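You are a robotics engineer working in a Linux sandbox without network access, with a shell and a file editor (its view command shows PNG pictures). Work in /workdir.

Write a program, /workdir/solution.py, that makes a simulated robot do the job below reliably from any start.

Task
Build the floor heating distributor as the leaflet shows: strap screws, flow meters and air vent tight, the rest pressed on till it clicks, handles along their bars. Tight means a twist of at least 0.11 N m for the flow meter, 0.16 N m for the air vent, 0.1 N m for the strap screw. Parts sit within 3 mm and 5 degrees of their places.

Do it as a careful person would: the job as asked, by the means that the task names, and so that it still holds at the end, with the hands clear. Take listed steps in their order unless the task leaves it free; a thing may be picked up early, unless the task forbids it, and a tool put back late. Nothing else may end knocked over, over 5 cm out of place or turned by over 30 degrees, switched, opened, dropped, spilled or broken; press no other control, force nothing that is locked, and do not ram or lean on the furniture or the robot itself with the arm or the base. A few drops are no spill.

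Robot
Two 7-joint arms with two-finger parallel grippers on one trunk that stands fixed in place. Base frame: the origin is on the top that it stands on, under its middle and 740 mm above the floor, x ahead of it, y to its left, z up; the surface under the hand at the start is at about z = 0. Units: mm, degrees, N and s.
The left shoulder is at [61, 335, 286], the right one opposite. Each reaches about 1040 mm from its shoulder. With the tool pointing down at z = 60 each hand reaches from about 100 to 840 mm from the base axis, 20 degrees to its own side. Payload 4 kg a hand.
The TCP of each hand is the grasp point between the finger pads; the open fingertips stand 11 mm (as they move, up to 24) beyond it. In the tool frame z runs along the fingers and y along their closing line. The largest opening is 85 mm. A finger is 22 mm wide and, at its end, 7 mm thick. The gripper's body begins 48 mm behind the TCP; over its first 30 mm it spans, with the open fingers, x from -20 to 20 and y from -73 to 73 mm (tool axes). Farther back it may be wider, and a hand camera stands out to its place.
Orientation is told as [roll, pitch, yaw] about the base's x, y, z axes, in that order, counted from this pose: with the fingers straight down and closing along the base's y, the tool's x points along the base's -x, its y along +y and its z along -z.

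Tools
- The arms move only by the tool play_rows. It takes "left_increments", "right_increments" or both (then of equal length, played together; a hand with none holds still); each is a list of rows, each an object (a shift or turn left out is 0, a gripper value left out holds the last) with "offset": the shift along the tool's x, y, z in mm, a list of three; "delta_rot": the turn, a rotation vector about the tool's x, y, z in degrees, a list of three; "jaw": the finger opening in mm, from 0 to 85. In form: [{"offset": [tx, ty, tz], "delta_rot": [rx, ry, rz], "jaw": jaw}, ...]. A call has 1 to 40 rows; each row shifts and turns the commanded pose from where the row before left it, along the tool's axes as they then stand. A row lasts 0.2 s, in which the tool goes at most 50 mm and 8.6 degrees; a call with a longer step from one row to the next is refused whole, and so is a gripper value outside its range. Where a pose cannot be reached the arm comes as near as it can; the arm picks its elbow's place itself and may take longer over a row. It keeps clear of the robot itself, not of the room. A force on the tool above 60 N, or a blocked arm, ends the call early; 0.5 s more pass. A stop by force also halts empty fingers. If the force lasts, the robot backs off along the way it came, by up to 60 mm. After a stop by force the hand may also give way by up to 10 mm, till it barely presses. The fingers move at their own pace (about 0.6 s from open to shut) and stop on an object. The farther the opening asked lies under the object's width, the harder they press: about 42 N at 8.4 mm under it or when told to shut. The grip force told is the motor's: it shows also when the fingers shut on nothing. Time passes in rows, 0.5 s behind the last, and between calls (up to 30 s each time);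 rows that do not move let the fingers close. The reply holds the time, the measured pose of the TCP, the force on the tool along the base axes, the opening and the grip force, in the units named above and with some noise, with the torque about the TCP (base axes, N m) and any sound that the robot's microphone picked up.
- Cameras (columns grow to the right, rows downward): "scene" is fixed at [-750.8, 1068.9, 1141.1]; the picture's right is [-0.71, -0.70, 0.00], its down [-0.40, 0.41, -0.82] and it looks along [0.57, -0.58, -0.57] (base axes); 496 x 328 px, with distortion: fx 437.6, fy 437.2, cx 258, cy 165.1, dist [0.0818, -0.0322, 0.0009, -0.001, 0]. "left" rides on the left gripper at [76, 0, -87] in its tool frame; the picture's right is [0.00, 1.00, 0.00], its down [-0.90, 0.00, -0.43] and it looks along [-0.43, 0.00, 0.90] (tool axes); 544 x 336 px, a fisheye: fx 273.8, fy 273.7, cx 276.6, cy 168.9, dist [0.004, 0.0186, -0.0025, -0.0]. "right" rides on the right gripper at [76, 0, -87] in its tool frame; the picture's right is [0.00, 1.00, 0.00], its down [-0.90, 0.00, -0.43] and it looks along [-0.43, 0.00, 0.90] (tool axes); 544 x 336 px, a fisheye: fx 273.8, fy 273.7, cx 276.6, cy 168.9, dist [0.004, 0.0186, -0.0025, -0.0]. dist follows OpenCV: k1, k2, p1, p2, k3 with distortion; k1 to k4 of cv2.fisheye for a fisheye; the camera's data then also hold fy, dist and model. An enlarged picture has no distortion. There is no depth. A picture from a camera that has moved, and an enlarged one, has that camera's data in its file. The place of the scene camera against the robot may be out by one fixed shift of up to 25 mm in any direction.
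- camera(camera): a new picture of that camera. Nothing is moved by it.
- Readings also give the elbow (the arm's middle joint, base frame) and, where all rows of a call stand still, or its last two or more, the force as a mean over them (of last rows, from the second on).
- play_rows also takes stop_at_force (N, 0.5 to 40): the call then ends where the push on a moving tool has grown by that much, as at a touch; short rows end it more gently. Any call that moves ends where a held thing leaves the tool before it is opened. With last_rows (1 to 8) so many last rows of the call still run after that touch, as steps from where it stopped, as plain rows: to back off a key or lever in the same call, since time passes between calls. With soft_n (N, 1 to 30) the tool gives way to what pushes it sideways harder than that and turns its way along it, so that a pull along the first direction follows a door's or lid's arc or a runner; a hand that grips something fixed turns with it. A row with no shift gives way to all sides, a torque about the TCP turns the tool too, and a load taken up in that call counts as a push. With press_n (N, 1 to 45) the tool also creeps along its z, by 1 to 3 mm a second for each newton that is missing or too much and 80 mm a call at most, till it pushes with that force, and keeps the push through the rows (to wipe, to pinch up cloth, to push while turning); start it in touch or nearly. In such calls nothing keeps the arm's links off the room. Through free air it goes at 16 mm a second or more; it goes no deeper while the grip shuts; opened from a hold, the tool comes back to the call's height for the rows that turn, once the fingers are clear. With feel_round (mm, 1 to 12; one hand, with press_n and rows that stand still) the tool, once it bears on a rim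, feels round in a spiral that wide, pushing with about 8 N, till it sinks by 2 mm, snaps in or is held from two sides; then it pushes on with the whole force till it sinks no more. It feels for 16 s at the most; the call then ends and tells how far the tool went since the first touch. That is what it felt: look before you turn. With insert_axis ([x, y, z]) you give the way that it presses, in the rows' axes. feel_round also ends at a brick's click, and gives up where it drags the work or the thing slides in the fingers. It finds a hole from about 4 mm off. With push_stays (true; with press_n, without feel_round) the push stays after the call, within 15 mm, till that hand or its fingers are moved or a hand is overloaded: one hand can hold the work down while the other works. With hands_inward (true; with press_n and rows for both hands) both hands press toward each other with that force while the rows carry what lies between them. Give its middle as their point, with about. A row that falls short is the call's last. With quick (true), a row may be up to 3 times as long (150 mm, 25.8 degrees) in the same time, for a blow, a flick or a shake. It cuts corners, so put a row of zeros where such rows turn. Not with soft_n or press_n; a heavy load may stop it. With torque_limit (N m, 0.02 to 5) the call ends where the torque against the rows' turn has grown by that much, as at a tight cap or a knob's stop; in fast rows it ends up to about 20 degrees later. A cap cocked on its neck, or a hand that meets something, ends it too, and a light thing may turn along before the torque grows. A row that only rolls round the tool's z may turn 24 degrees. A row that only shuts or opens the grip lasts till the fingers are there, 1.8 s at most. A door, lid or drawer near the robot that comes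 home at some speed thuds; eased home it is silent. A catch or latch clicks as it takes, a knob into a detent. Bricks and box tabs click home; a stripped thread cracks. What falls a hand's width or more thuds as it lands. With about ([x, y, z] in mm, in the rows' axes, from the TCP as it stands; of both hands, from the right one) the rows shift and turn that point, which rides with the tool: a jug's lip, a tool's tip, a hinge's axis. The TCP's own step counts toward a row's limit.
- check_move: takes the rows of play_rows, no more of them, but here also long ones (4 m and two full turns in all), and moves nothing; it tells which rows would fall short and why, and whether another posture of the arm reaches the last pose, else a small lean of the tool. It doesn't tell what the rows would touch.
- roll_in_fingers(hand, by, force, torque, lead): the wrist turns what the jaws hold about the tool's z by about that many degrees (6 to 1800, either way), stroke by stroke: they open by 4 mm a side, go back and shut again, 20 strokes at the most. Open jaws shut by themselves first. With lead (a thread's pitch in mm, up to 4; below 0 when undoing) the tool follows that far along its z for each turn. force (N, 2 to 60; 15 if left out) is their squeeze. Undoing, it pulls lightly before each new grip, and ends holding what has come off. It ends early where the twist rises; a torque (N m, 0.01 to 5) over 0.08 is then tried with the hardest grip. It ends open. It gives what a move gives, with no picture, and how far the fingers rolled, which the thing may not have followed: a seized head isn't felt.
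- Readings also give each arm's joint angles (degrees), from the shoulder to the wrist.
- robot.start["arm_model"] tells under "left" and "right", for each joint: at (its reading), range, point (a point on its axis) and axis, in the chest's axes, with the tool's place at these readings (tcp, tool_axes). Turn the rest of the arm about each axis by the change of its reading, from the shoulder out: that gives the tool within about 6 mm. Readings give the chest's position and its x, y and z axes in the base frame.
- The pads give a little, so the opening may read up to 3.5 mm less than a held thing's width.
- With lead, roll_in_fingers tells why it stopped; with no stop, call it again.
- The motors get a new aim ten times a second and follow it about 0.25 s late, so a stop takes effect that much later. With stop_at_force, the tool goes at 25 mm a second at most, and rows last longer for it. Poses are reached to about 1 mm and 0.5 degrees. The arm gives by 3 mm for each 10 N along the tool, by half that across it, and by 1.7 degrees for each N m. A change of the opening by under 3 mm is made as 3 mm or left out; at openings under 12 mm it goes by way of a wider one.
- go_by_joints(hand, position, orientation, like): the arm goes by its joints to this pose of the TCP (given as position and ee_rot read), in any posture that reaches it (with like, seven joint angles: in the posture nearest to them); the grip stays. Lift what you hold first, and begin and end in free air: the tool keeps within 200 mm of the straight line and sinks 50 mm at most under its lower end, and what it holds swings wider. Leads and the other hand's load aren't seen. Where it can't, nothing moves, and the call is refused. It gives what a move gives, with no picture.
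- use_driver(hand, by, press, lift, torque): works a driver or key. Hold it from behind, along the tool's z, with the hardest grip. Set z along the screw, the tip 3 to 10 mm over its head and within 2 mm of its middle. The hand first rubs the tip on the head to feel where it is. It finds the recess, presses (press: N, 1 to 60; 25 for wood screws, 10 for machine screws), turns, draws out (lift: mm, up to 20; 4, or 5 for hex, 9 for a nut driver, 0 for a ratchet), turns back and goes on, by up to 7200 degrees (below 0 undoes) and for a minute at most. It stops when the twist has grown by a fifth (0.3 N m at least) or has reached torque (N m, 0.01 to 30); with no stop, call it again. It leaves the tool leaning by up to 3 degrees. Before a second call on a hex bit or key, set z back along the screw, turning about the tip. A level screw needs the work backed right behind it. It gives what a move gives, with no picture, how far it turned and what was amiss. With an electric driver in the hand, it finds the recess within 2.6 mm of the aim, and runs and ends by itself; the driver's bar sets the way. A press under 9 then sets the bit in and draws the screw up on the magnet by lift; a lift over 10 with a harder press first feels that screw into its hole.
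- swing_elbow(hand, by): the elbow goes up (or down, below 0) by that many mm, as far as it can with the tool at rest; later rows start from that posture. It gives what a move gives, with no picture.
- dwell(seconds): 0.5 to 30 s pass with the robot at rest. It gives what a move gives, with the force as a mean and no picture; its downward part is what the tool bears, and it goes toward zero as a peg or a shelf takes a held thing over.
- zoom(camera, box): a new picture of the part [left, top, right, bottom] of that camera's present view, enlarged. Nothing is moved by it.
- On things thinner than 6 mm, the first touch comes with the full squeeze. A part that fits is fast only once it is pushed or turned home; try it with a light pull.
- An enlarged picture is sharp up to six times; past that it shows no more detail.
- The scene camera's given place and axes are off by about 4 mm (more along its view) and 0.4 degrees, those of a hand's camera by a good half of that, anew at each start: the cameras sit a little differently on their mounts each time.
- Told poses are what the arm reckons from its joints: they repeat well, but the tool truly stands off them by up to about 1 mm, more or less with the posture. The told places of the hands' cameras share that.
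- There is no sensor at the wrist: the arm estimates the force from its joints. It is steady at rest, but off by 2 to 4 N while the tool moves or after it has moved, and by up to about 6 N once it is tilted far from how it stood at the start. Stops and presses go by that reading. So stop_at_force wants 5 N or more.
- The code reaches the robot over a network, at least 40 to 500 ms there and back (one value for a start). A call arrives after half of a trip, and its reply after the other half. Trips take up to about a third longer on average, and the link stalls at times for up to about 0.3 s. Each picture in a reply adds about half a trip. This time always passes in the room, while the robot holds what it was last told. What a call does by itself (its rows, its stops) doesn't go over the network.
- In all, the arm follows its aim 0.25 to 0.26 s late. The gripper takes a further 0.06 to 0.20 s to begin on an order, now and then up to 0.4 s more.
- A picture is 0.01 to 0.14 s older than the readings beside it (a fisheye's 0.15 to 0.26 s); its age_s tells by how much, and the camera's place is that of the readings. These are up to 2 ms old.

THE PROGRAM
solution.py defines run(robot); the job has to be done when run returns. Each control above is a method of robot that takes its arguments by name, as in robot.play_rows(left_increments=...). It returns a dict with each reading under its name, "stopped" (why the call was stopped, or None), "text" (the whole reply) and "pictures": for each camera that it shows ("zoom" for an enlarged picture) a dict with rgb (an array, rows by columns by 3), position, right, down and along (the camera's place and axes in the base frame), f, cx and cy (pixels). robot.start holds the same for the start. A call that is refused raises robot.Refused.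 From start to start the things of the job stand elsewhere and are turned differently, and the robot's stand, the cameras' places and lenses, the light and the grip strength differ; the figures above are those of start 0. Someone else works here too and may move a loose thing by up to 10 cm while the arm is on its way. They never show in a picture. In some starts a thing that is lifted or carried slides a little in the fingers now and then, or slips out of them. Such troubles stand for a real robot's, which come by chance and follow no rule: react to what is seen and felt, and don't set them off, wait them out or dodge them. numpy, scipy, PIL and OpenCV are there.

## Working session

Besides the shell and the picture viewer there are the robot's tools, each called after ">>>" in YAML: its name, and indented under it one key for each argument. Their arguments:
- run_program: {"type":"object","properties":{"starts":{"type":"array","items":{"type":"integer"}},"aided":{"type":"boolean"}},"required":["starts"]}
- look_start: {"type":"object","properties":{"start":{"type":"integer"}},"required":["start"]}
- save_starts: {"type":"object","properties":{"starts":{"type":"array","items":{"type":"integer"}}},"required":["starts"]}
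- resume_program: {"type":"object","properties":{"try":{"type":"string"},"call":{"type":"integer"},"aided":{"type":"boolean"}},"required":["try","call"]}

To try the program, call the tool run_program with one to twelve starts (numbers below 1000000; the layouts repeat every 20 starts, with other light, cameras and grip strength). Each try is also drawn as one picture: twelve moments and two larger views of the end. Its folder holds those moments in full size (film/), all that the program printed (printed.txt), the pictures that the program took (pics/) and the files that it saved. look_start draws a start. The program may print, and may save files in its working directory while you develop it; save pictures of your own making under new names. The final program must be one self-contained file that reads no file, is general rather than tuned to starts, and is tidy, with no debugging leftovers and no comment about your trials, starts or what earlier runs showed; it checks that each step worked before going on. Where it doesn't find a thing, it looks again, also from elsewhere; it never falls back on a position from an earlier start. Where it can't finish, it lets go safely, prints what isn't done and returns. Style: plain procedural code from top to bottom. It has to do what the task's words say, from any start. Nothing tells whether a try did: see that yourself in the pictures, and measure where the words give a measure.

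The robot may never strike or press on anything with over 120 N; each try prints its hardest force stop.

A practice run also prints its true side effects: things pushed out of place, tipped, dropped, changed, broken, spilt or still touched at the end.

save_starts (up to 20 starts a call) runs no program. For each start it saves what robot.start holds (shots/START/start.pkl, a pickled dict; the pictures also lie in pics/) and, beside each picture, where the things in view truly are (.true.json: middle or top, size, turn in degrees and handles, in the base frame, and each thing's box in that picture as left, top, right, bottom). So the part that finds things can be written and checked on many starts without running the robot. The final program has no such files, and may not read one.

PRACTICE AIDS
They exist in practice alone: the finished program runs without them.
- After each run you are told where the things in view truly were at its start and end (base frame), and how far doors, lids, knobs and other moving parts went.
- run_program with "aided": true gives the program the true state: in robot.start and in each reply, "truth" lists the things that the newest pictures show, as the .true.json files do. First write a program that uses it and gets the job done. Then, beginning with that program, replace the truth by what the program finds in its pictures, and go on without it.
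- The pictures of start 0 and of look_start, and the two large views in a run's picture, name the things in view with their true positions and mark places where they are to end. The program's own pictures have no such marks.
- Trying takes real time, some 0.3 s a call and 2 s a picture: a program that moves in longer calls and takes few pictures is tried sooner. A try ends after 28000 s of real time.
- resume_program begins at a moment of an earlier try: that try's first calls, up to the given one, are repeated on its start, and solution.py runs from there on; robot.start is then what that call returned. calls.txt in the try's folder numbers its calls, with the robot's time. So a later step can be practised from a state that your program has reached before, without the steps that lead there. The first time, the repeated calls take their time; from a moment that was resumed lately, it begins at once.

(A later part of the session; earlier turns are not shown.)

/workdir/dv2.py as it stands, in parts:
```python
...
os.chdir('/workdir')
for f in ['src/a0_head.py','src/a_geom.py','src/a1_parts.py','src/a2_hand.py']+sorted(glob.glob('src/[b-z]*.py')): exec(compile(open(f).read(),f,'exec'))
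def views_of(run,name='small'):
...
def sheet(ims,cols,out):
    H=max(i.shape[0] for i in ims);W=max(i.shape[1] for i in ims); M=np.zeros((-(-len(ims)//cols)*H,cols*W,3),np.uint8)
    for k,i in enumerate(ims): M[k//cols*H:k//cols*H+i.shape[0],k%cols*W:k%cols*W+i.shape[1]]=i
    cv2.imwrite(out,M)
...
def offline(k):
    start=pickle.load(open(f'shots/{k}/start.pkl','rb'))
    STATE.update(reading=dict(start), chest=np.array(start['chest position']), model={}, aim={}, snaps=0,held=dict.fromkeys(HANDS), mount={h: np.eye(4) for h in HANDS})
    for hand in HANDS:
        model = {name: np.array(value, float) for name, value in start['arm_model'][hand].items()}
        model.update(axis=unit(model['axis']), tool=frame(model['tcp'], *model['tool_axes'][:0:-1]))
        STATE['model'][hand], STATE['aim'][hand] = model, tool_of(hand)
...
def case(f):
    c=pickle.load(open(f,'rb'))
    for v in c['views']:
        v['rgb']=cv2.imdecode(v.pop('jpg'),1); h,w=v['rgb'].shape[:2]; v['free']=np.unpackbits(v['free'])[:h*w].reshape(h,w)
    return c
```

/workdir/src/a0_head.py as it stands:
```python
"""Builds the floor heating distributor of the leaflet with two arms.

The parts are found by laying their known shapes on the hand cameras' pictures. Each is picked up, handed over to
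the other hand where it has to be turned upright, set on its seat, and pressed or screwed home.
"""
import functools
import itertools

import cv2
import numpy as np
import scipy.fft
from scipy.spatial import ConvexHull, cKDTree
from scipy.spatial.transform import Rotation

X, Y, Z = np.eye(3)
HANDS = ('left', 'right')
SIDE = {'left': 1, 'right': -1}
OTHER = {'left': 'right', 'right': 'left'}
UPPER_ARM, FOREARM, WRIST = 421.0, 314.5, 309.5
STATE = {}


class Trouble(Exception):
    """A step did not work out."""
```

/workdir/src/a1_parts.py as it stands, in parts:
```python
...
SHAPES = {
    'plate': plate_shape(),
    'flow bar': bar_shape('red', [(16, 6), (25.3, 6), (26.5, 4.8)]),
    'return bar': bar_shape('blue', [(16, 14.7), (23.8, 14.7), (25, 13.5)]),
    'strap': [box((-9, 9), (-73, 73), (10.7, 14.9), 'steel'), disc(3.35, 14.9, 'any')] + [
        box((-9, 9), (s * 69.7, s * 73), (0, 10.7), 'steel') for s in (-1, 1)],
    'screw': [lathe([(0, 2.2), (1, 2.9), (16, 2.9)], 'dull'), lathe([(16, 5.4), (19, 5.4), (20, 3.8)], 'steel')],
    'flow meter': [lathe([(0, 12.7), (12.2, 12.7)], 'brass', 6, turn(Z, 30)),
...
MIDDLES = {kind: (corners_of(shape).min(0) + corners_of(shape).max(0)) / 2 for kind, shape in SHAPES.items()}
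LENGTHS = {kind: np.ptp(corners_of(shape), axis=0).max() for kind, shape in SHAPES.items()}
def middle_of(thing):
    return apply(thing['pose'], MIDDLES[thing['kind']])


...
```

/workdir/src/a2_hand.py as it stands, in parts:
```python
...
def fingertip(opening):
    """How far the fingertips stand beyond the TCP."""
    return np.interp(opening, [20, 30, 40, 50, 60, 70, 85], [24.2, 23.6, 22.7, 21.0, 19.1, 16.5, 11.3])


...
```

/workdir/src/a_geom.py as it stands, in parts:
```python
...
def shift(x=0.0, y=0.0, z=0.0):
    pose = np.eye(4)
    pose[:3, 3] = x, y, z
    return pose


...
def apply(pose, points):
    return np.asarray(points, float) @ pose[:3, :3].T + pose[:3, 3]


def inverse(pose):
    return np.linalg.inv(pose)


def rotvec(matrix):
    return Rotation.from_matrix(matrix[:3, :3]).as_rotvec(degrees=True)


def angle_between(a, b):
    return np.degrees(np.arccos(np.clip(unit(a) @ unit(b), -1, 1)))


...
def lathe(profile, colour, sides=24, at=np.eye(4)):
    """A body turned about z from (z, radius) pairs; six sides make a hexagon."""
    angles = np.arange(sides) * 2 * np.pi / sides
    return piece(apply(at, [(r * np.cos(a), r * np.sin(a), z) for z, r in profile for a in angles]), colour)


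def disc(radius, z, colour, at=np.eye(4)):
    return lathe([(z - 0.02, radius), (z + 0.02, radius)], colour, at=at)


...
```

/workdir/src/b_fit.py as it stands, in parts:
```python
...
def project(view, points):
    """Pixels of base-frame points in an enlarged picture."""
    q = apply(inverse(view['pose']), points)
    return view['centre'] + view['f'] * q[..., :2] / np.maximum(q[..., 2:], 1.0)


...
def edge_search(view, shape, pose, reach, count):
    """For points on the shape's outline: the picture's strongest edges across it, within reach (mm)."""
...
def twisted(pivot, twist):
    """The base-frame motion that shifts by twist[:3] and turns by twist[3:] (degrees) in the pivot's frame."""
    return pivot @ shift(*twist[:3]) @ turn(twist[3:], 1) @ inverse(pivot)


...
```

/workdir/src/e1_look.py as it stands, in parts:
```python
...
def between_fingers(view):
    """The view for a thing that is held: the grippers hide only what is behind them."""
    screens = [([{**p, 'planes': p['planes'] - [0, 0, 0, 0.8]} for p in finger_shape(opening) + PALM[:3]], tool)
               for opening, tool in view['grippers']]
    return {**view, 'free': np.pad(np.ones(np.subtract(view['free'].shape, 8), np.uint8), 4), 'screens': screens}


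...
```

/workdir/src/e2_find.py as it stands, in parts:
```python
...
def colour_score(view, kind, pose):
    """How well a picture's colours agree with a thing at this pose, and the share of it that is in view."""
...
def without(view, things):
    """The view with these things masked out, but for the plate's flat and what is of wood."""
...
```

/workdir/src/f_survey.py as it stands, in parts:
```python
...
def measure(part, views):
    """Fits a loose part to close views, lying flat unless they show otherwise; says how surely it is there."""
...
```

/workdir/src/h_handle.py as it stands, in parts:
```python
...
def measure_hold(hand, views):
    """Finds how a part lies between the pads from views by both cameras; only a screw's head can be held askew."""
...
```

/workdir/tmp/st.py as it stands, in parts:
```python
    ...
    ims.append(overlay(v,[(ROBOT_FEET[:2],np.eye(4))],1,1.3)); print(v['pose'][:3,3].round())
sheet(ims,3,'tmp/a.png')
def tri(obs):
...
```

```bash
cd /workdir; cat > tmp/hold2.py <<'E'
exec(open('/workdir/dv2.py').read())
import collections
offline(0)
rng=np.random.default_rng(0)
res=collections.defaultdict(list)
def log(*a,**k): LOG.append(a)
for f in sorted(glob.glob('runs/035_*/c*_s_*.pkl')):
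    c=case(f); vs=[between_fingers(v) for v in c['views']]; hand=c['hand']; tool=c['tools'][hand]
    if len(sys.argv)>1 and not any(a in f for a in sys.argv[1:]): continue
    tool_of=lambda h: tool
    p0=c['part']; p0['pose']=tool@p0['grasp']
    near=np.linalg.norm(c['tools']['left'][:3,3]-c['tools']['right'][:3,3])<120
    key=(p0['kind'],'ax' if angle_between(p0['grasp'][:3,2],-Z)<20 else 'side','meet' if near else 'far')
    for trial in range(3):
        LOG=[]; part=dict(p0)
        if trial:
            tw=np.array([rng.uniform(-6,6),0,rng.uniform(-5,3),0,rng.uniform(-12,12)*min(1,100/LENGTHS[p0['kind']]*1.5),0])
            part['grasp']=twisted(shift(z=fingertip(part['width'])-7),tw)@part['grasp']; part['pose']=tool@part['grasp']
        STATE['held'][hand]=part
        measure_hold(hand,vs)
        d=inverse(tool)[:3,:3]@apply(part['pose']-p0['pose'],MIDDLES[part['kind']]); r=rotvec(inverse(tool)@part['pose']@inverse(p0['pose'])@tool)
        res[key,bool(trial)].append([*d,*r[:2],LOG[0][3]])
        if '2/c0' in f and 'return' in f and not trial: print(f[15:21],d.round(1),r.round(1),LOG[0][3])
for (k,t),v in sorted(res.items()):
    v=np.array(v)
    print('%-30s %s n=%2d mean %s rms %s max %s e %.2f' % (' '.join(k),'slid' if t else 'true',len(v),v[:,:5].mean(0).round(1),np.sqrt((v[:,:5]**2).mean(0)).round(1),np.abs(v[:,:5]).max(0).round(1),v[:,5].min()))
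E
time python tmp/hold2.py
```

```text
/c0229 [ 0.3  0.2 -1. ] [ 0.  -0.2  0. ] 0.61
/c0263 [ 0.1  0.4 -0.6] [-0.  0.  0.] 0.56
/c0278 [1.  0.6 2.5] [ 0.  -0.8  0. ] 0.62
/c0296 [0.8 1.  3.3] [ 0.  -3.7  0. ] 0.58
/c0308 [0.9 1.  3.1] [-0.  -3.6  0. ] 0.62
/c0327 [0.  1.1 4. ] [ 0.  -0.2  0. ] 0.6
/c0337 [0.4 0.8 2.6] [ 0.  -0.2 -0. ] 0.59
/c0356 [1.4 0.8 3.2] [-0.  -1.1 -0. ] 0.57
/c0367 [1.1 1.1 2.8] [ 0.  -1.2  0. ] 0.57
/c0385 [2.1 0.2 1.7] [-0.  -0.4  0. ] 0.51
/c0396 [1.9 0.1 1.8] [ 0.  -0.6  0. ] 0.53
/c0414 [1.5 0.8 1.5] [ 0.   2.9 -0. ] 0.57
/c0424 [1.2 0.7 2.8] [0. 3. 0.] 0.6
/c0441 [1.5 0.5 1.8] [-0.   2.9  0. ] 0.59
/c0452 [1.8 0.5 1.4] [0.  3.1 0. ] 0.58
actuator ax far                true n= 5 mean [-0.1  0.3  0.   0.   0.6] rms [0.4 0.4 0.7 0.  0.6] max [0.6 0.6 1.  0.  0.9] e 0.52
actuator ax far                slid n=10 mean [-0.1  0.4 -0.   0.   0.6] rms [0.4 0.4 0.7 0.  0.6] max [0.6 0.6 1.1 0.  0.9] e 0.52
actuator ax meet               true n= 5 mean [ 0.3 -0.1 -0.4  0.   0.3] rms [0.8 0.5 0.7 0.  0.3] max [1.3 0.8 1.3 0.  0.5] e 0.59
actuator ax meet               slid n=10 mean [ 0.3 -0.1 -0.4  0.   0.2] rms [0.8 0.5 0.7 0.  0.3] max [1.3 0.8 1.3 0.  0.5] e 0.59
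actuator side far              true n= 6 mean [-0.1  0.1  0.   0.   0.1] rms [0.6 0.5 0.6 0.  0.2] max [1.1 0.7 0.9 0.  0.3] e 0.57
actuator side far              slid n=12 mean [-0.1  0.1  0.   0.   0.1] rms [0.6 0.5 0.6 0.  0.2] max [1.1 0.7 0.9 0.  0.3] e 0.57
actuator side meet             true n= 5 mean [-0.3 -0.3  0.5 -0.  -0.2] rms [0.8 0.6 0.6 0.  0.5] max [1.6 0.9 0.8 0.  0.8] e 0.56
actuator side meet             slid n=10 mean [-0.3 -0.3  0.4 -0.  -0.3] rms [0.8 0.6 0.6 0.  0.5] max [1.6 0.9 0.8 0.  0.9] e 0.56
air vent ax far                true n= 1 mean [-0.  -0.3 -0.9  0.   0.4] rms [0.  0.3 0.9 0.  0.4] max [0.  0.3 0.9 0.  0.4] e 0.49
air vent ax far                slid n= 2 mean [-0.  -0.3 -0.9  0.   0.4] rms [0.  0.3 0.9 0.  0.4] max [0.  0.3 1.  0.  0.5] e 0.49
air vent ax meet               true n= 1 mean [-0.3 -0.1 -0.4 -0.   0.3] rms [0.3 0.1 0.4 0.  0.3] max [0.3 0.1 0.4 0.  0.3] e 0.63
air vent ax meet               slid n= 2 mean [-0.3 -0.1 -0.4  0.   0.2] rms [0.3 0.1 0.4 0.  0.3] max [0.3 0.1 0.4 0.  0.3] e 0.63
air vent side far              true n= 1 mean [-0.1  0.4 -0.7 -0.   1. ] rms [0.1 0.4 0.7 0.  1. ] max [0.1 0.4 0.7 0.  1. ] e 0.62
air vent side far              slid n= 2 mean [-0.1  0.4 -0.7 -0.   1. ] rms [0.1 0.4 0.7 0.  1. ] max [0.1 0.4 0.8 0.  1. ] e 0.62
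air vent side meet             true n= 1 mean [-0.1  0.7 -0.2 -0.  -0.1] rms [0.1 0.7 0.2 0.  0.1] max [0.1 0.7 0.2 0.  0.1] e 0.65
air vent side meet             slid n= 2 mean [-0.1  0.7 -0.2 -0.  -0.1] rms [0.1 0.7 0.2 0.  0.1] max [0.1 0.7 0.2 0.  0.1] e 0.65
flow bar ax far                true n= 6 mean [ 0.4 -0.  -1.4  0.  -0.4] rms [1.3 0.6 1.8 0.  0.5] max [1.9 1.  3.6 0.  0.9] e 0.51
flow bar ax far                slid n=12 mean [ 0.1 -0.1 -1.4 -0.  -0.7] rms [1.3 0.6 1.8 0.  1.2] max [2.1 1.  3.6 0.  3. ] e 0.50
flow bar ax meet               true n= 2 mean [ 1.1  0.3 -1.6 -0.  -0. ] rms [1.1 0.3 2.4 0.  0.1] max [1.1 0.4 3.4 0.  0.1] e 0.58
flow bar ax meet               slid n= 4 mean [ 1.1  0.3 -1.6 -0.  -0. ] rms [1.1 0.3 2.4 0.  0.1] max [1.1 0.4 3.4 0.  0.1] e 0.58
flow bar side far              true n= 2 mean [-0.3  1.9  0.1  0.  -0.2] rms [0.7 2.2 0.3 0.  0.2] max [0.9 2.9 0.4 0.  0.2] e 0.55
flow bar side far              slid n= 4 mean [-0.3  1.9  0.5  0.  -0.2] rms [0.7 2.2 1.1 0.  0.5] max [1.  3.  2.3 0.  0.9] e 0.52
flow bar side meet             true n= 2 mean [ 0.   1.8  0.8 -0.  -0.1] rms [1.1 2.4 1.  0.  0.1] max [1.1 3.4 1.4 0.  0.2] e 0.53
flow bar side meet             slid n= 4 mean [ 0.   1.8  0.8 -0.  -0.1] rms [1.1 2.4 1.  0.  0.2] max [1.1 3.4 1.4 0.  0.2] e 0.53
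flow meter ax far              true n= 9 mean [-0.4 -0.  -1.2  0.  -0.3] rms [0.5 0.4 1.7 0.  0.6] max [1.  0.7 2.6 0.  1.1] e 0.57
flow meter ax far              slid n=18 mean [-0.4 -0.  -1.2  0.  -0.3] rms [0.5 0.4 1.7 0.  0.6] max [1.  0.7 2.7 0.  1.2] e 0.57
flow meter ax meet             true n= 9 mean [-0.2  0.2 -0.8 -0.   0.2] rms [0.6 0.4 1.1 0.  0.7] max [1.1 0.8 1.7 0.  1.2] e 0.53
flow meter ax meet             slid n=18 mean [-0.2  0.2 -0.8 -0.   0.2] rms [0.6 0.4 1.1 0.  0.7] max [1.1 0.8 1.7 0.  1.2] e 0.53
flow meter side far            true n= 9 mean [ 0.1 -0.1  0.1 -0.   0.2] rms [0.4 0.3 0.6 0.  0.8] max [0.7 0.5 1.1 0.  1.6] e 0.52
flow meter side far            slid n=18 mean [ 0.1 -0.1  0.1 -0.   0.2] rms [0.5 0.3 0.6 0.  0.9] max [0.7 0.5 1.2 0.  1.7] e 0.51
flow meter side meet           true n= 9 mean [ 0.1  0.1  0.5  0.  -0.3] rms [1.  0.6 0.9 0.  0.8] max [2.  1.  1.5 0.  1.4] e 0.61
flow meter side meet           slid n=18 mean [ 0.1  0.1  0.5 -0.  -0.3] rms [1.  0.6 0.9 0.  0.8] max [2.  1.  1.5 0.  1.4] e 0.61
lock ring ax far               true n=22 mean [ 0.1  0.  -0.2  0.   0.1] rms [0.6 0.4 0.8 0.  0.7] max [1.3 0.8 1.6 0.  2.2] e 0.61
lock ring ax far               slid n=44 mean [ 0.1  0.  -0.2  0.   0.1] rms [0.6 0.4 0.8 0.  0.8] max [1.3 0.8 1.7 0.  2.4] e 0.60
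return bar ax far              true n=21 mean [ 0.8  0.4  1.2 -0.   0. ] rms [1.1 0.7 2.2 0.  1.8] max [2.1 1.1 4.  0.  3.7] e 0.51
return bar ax far              slid n=42 mean [ 0.8  0.4  1.2 -0.   0. ] rms [1.1 0.7 2.2 0.  1.8] max [2.1 1.1 4.  0.  3.7] e 0.51
screw ax far                   true n= 6 mean [-0.5 -0.1 -0.5 -0.7  0.5] rms [0.7 0.7 1.2 2.6 2.4] max [1.1 1.  2.7 3.5 4.3] e 0.45
screw ax far                   slid n=12 mean [-0.1 -0.3 -0.9 -0.8  1.5] rms [1.  0.7 1.7 2.9 4.9] max [ 2.4  1.3  3.1  4.  11.5] e 0.45
screw ax meet                  true n= 6 mean [-0.1  0.3 -0.2  0.2 -0.7] rms [0.4 0.6 0.5 2.  1.1] max [0.7 0.8 0.5 3.1 2.4] e 0.60
screw ax meet                  slid n=12 mean [-0.2  0.3 -0.2  0.3 -0.1] rms [0.5 0.6 0.5 2.  1.7] max [1.2 0.8 0.6 3.4 4.8] e 0.58
screw side far                 true n= 6 mean [ 0.1 -0.4 -0.5  0.  -0.8] rms [0.7 0.9 1.1 0.  1.9] max [1.4 1.6 2.5 0.  4.1] e 0.50
screw side far                 slid n=12 mean [-0.2 -0.3 -0.6  0.  -0.8] rms [1.1 1.  1.2 0.  4.3] max [ 2.8  1.7  2.1  0.  11.1] e 0.34
screw side meet                true n= 6 mean [1.2 0.4 0.2 0.  3.5] rms [2.2 0.7 0.7 0.  4.4] max [4.  1.5 1.  0.  8.9] e 0.54
screw side meet                slid n=12 mean [ 0.7  0.1 -0.6  0.   3. ] rms [1.8 0.8 1.  0.  9.5] max [ 3.3  1.5  2.   0.  20.8] e 0.50
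strap ax far                   true n=20 mean [-0.3  0.1 -0.7  0.   0.3] rms [1.2 0.3 1.  0.  0.9] max [2.7 0.6 1.9 0.  2.1] e 0.60
strap ax far                   slid n=40 mean [-0.3  0.1 -0.7  0.   0.3] rms [1.2 0.3 1.  0.  0.9] max [2.7 0.6 1.9 0.  2.2] e 0.60
thermometer ax far             true n= 2 mean [ 0.4 -0.  -0.1 -0.  -0.5] rms [0.4 0.1 0.5 0.  1. ] max [0.4 0.1 0.6 0.  1.3] e 0.54
thermometer ax far             slid n= 4 mean [ 0.5 -0.  -0.2 -0.  -0.3] rms [0.5 0.1 0.5 0.  0.8] max [0.7 0.1 0.7 0.  1.1] e 0.55
real	2m48.078s
user	2m46.620s
sys	0m0.231s
```

```bash
cd /workdir; cat > tmp/v1.py <<'E'
exec(open('/workdir/dv2.py').read())
ims=[]
for f in sorted(glob.glob('runs/035_*/c*_s_screw.pkl')):
    c=case(f); p=c['part']
    near=np.linalg.norm(c['tools']['left'][:3,3]-c['tools']['right'][:3,3])<120
    if near and angle_between(p['grasp'][:3,2],-Z)>20 and len(ims)<8:
        for v in c['views']:
            v=between_fingers(v); im=cv2.resize(v['rgb'][:,:,::-1],None,fx=2,fy=2); im=np.clip(im*1.5,0,255).astype(np.uint8)
            fo=edge_search(v,SHAPES['screw'],p['pose'],1,400)
            for u in fo['pixels']: cv2.circle(im,tuple((u*2+.5).round().astype(int).tolist()),1,(0,255,0),-1)
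            u=(project(v,middle_of(p))*2).astype(int); im=np.pad(im,((200,200),(200,200),(0,0)))
            ims.append(im[u[1]+20:u[1]+380,u[0]+20:u[0]+380])
sheet(ims,4,'tmp/a.png')
E
python tmp/v1.py
```

```text
(no output)
```

View /workdir/tmp/a.png

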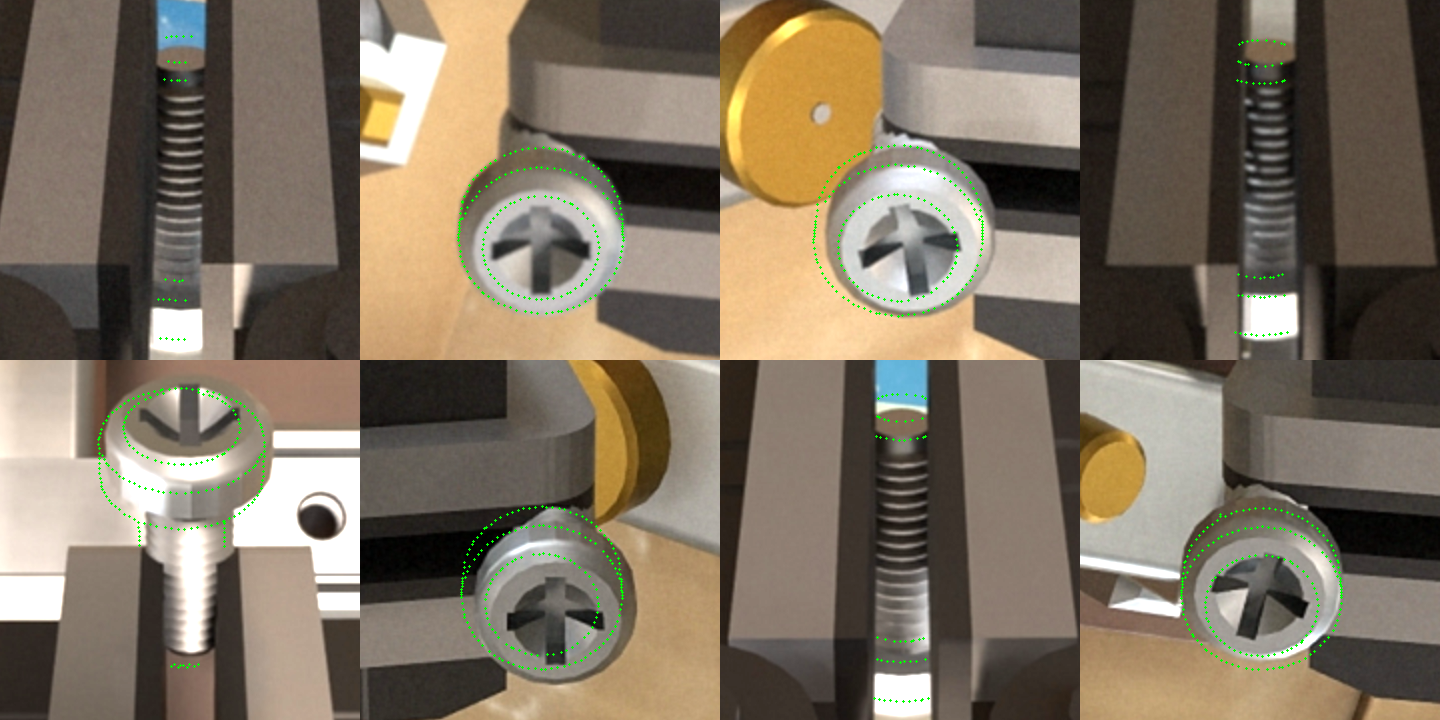

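```bash
cd /workdir; python - <<'E'
f='src/a1_parts.py'
s=open(f).read()
s=s.replace("""lathe([(16, 5.4), (19, 5.4), (20, 3.8)], 'steel')],""","""lathe([(16, 5.4), (19, 5.4), (20, 4.3)], 'steel'),
              disc(3.15, 20, 'any')],""")
open(f,'w').write(s)
E
python tmp/hold2.py screw; cat > tmp/m1.py <<'E'
exec(open('/workdir/dv2.py').read())
import collections
offline(0); res=collections.defaultdict(list)
def log(*a,**k): pass
for f in sorted(glob.glob('runs/03[5-9]_*/c*_m_*.pkl')):
    if len(sys.argv)>1 and not any(a in f for a in sys.argv[1:]): continue
    c=case(f); p=c['part']; STATE['things']=c['others']+[p]
    s=measure(p,c['views']); vs=[without(v,c['others']) for v in c['views']]
    res[p['kind'],len(vs)].append('%.2f/%.2f'%(s,colour_score(vs[-1],p['kind'],p['pose'])[0]))
for k,v in sorted(res.items()): print(k,' '.join(v[:14]))
E
python tmp/m1.py
```

```text
screw ax far                   true n= 6 mean [-0.3  0.  -0.6 -0.1 -0. ] rms [0.5 0.4 1.1 0.5 2.2] max [1.1 0.7 2.7 1.  3.2] e 0.57
screw ax far                   slid n=12 mean [-0.3  0.  -0.6 -0.2 -0.3] rms [0.6 0.4 1.2 0.6 2.5] max [1.3 0.7 2.9 1.3 4.2] e 0.56
screw ax meet                  true n= 6 mean [-0.2  0.3 -0.1 -0.3  0. ] rms [0.4 0.4 0.4 0.7 0.4] max [0.7 0.6 0.6 1.1 0.6] e 0.67
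screw ax meet                  slid n=12 mean [-0.1  0.3 -0.2 -0.3  0. ] rms [0.4 0.4 0.5 0.7 0.4] max [0.8 0.6 0.6 1.1 1. ] e 0.67
screw side far                 true n= 6 mean [-0.  -0.4 -0.4  0.   0.7] rms [0.6 0.9 0.9 0.  1.1] max [1.  1.6 2.1 0.  1.7] e 0.50
screw side far                 slid n=12 mean [ 0.  -0.3  0.4  0.   0.5] rms [2.3 0.9 1.4 0.  3.5] max [6.3 1.7 2.6 0.  8.7] e 0.32
screw side meet                true n= 6 mean [ 0.4  0.2  0.2 -0.   0.2] rms [1.  0.4 0.5 0.  0.6] max [2.1 0.7 0.8 0.  1.1] e 0.63
screw side meet                slid n=12 mean [0.7 0.4 0.2 0.  1. ] rms [1.7 1.  0.7 0.  2.9] max [5.1 2.8 1.2 0.  8. ] e 0.50
('actuator', 1) 0.86/0.95 0.89/0.96 0.86/0.95 0.92/0.96 0.92/0.96 0.93/0.96
('actuator', 2) 0.89/0.96 0.88/0.98 0.90/0.95 0.89/0.96 0.84/0.89 0.86/0.93
('air vent', 1) 0.79/0.95
('air vent', 2) 0.79/0.98
('cap', 1) 0.72/0.81 0.73/0.82 0.73/0.81 0.73/0.81 0.73/0.81 0.73/0.82 0.73/0.82 0.74/0.82 0.73/0.82 0.73/0.81
('flow bar', 1) 0.65/0.84 0.78/0.90 0.71/0.82 0.74/0.88
('flow bar', 2) 0.67/0.95 0.50/0.88 0.69/0.92 0.61/0.94
('flow meter', 1) 0.73/0.88 0.81/0.89 0.82/0.91 0.75/0.88 0.75/0.90 0.80/0.91 0.74/0.90 0.75/0.89 0.75/0.90 0.70/0.77 0.76/0.90
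('flow meter', 2) 0.77/0.91 0.82/0.91 0.77/0.88 0.77/0.88 0.78/0.88 0.75/0.83 0.69/0.76 0.83/0.93 0.75/0.84 0.70/0.77 0.82/0.92
('lock ring', 1) 0.94/0.97 0.91/0.96 0.91/0.97 0.93/0.96 0.92/0.96 0.92/0.97 0.92/0.96 0.91/0.97 0.92/0.96 0.92/0.96 0.88/0.97 0.90/0.96 0.91/0.96 0.00/0.30
('lock ring', 2) 0.89/0.98 0.92/0.97 0.89/0.97 0.82/0.89 0.90/0.97 0.83/0.95 0.87/0.96 0.87/0.96 0.87/0.97 0.89/0.97 0.86/0.97 0.87/0.97 0.90/0.97
('return bar', 1) 0.73/0.86 0.70/0.80 0.71/0.80 0.70/0.79 0.76/0.87
('return bar', 2) 0.62/0.88 0.63/0.86 0.64/0.85 0.63/0.87 0.62/0.85
('screw', 1) 0.65/0.87 0.62/0.80 0.08/0.28 0.58/0.80 0.66/0.80 0.53/0.67 0.68/0.87 0.61/0.77
('screw', 2) 0.49/0.62 0.51/0.69 0.42/0.56 0.55/0.64 0.57/0.72 0.58/0.71 0.56/0.66
('strap', 1) 0.95/0.97 0.95/0.96 0.96/0.97 0.96/0.97 0.95/0.96 0.96/0.97 0.27/0.83 0.96/0.97 0.96/0.97
('strap', 2) 0.89/0.91 0.91/0.96 0.93/0.96 0.95/0.96 0.91/0.94 0.89/0.94 0.92/0.95 0.93/0.96
('thermometer', 1) 0.82/0.90
('thermometer', 2) 0.71/0.80
```

```bash
cd /workdir; cat > solution.py <<'E'
def run(robot):
    print(robot.start['text'][:1500])
    for rows in ([{'offset':[0,0,0]}]*2, [{'offset':[0,0,-3]}]*2, [{'offset':[0,0,-10]}]*2):
        r=robot.play_rows(right_increments=rows)
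        print([l for l in r['text'].splitlines() if not l.startswith(('left','chest'))])
E
sed -n '426,437p' runs/035_start4/calls.txt
```

```text
426 760.8 s play_rows
427 761.8 s play_rows
428 762.8 s play_rows
429 763.8 s play_rows
430 764.6 s play_rows
431 766.6 s play_rows
432 770.0 s play_rows
433 771.0 s play_rows
434 772.1 s play_rows
435 773.1 s play_rows
436 774.1 s play_rows
437 775.2 s play_rows
```

>>> resume_program:
  try: "035_start4"
  call: 434

```text
start 4: the program ran to its end; ended at 775 s after 3 calls; force stops 0; side effects: none; picture: runs/036_start4/film.png
truly, at the start (base frame, mm): flow bar middle [348.0, 344.0, 26.0], turned -2.0 degrees; return bar middle [346.0, -75.0, 42.0], turned 0.0 degrees; bracket strap middle [449.0, 168.0, 8.0], turned 6.0 degrees; bracket strap middle [140.0, 72.0, 8.0], turned -51.0 degrees; flow meter middle [205.0, 219.0, 10.0], turned 102.0 degrees; flow meter middle [468.0, 611.0, 10.0], turned -72.0 degrees; flow meter middle [361.0, 639.0, 10.0], turned 0.0 degrees; lock ring middle [167.0, 439.0, 8.0], turned 3.0 degrees; lock ring middle [470.0, 450.0, 8.0], turned -147.0 degrees; lock ring middle [143.0, 217.0, 8.0], turned 45.0 degrees; valve actuator middle [63.0, -167.0, 20.0], turned -161.0 degrees; valve actuator middle [78.0, -79.0, 20.0], turned 146.0 degrees; valve actuator middle [442.0, -196.0, 20.0], turned -49.0 degrees; red valve handle middle [126.0, 611.0, 11.0], turned 113.0 degrees; blue valve handle middle [203.0, -248.0, 11.0], turned -155.0 degrees; strap screw middle [344.0, 507.0, 4.0], turned -73.0 degrees
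truly, at the end (base frame, mm): flow bar middle [372.0, 170.0, 56.0], turned -90.0 degrees; return bar middle [269.0, 168.0, 56.0], turned -90.0 degrees; bracket strap middle [321.0, 68.0, 73.0], turned 91.0 degrees; bracket strap middle [321.0, 253.0, 73.0], turned 90.0 degrees; flow meter middle [201.0, 218.0, 10.0], turned 178.0 degrees; flow meter middle [468.0, 611.0, 10.0], turned -72.0 degrees; flow meter middle [361.0, 639.0, 10.0], turned 0.0 degrees; lock ring middle [167.0, 439.0, 8.0], turned 3.0 degrees; lock ring middle [470.0, 450.0, 8.0], turned -147.0 degrees; lock ring middle [143.0, 217.0, 8.0], turned 45.0 degrees; valve actuator middle [63.0, -167.0, 20.0], turned -161.0 degrees; valve actuator middle [78.0, -79.0, 20.0], turned 146.0 degrees; valve actuator middle [442.0, -196.0, 20.0], turned -49.0 degrees; red valve handle middle [126.0, 611.0, 11.0], turned 113.0 degrees; blue valve handle middle [203.0, -248.0, 11.0], turned -155.0 degrees; strap screw middle [344.0, 507.0, 4.0], turned -73.0 degrees
time: 772.1
left_position: [289.9, 580.1, 330.4]
left_ee_rot: [0.0, 0.0, -133.1]
left_ft_force: [0.7, 0.7, 0.4]
left_wrist_torque: [-0.06, 0.01, -0.01]
left_grip_width: 0.0
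left_gripper_force: 30.2
left_joint angles: [-45.2, 4.4, 2.6, 97.7, -0.2, 78.0, 1.0]
left_elbow: [79.0, 356.9, 704.9]
right_position: [319.7, 251.7, 103.8]
right_ee_rot: [0.0, 0.1, 0.1]
right_ft_force: [-4.1, -9.8, 18.9]
right_wrist_torque: [-0.2, 0.18, 0.0]
right_grip_width: 0.0
right_gripper_force: 27.6
right_joint angles: [65.3, 55.0, -1.3, 56.3, 1.1, 68.7, 113.7]
right_elbow: [209.0, -19.0, 527.1]
right joints allow a turn about the tool's z of: [320.0, -80.0]
chest position: [-0.0, 0.0, 285.8]
chest axes: [[1.0, 0.0, 0.0002], [0.0, 1.0, 0.0002], [-0.0002, -0.0002, 1.0]]
['time: 773.1', 'right_position: [319.7, 251.7, 103.8]', 'right_ee_rot: [0.0, 0.1, 0.1]', 'right_ft_force: [-4.0, -9.7, 18.7]', 'right_mean force: [-4.03, -9.72, 18.78]', 'right_wrist_torque: [-0.2, 0.18, -0.01]', 'right_grip_width: 0.0', 'right_gripper_force: 27.7', 'right_joint angles: [65.3, 55.0, -1.3, 56.3, 1.1, 68.7, 113.7]', 'right_elbow: [209.0, -19.0, 527.1]', "right joints allow a turn about the tool's z of: [320.0, -80.0]"]
['time: 774.1', 'right_position: [320.0, 252.2, 103.7]', 'right_ee_rot: [0.0, 0.0, 0.1]', 'right_ft_force: [-1.8, -4.9, 9.5]', 'right_wrist_torque: [-0.11, 0.18, 0.03]', 'right_grip_width: 0.0', 'right_gripper_force: 28.0', 'right_joint angles: [65.3, 55.1, -1.3, 56.2, 1.1, 68.8, 113.7]', 'right_elbow: [209.0, -19.0, 527.1]', "right joints allow a turn about the tool's z of: [320.0, -80.0]"]
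['time: 775.2', 'right_position: [319.9, 251.8, 118.7]', 'right_ee_rot: [-0.1, 0.1, 0.1]', 'right_ft_force: [0.4, -0.3, 1.5]', 'right_wrist_torque: [0.06, 0.1, -0.02]', 'right_grip_width: 0.0', 'right_gripper_force: 30.2', 'right_joint angles: [65.2, 54.3, -1.5, 55.0, 1.3, 70.9, 113.6]', 'right_elbow: [208.0, -22.2, 532.1]', "right joints allow a turn about the tool's z of: [320.0, -70.0]"]
```

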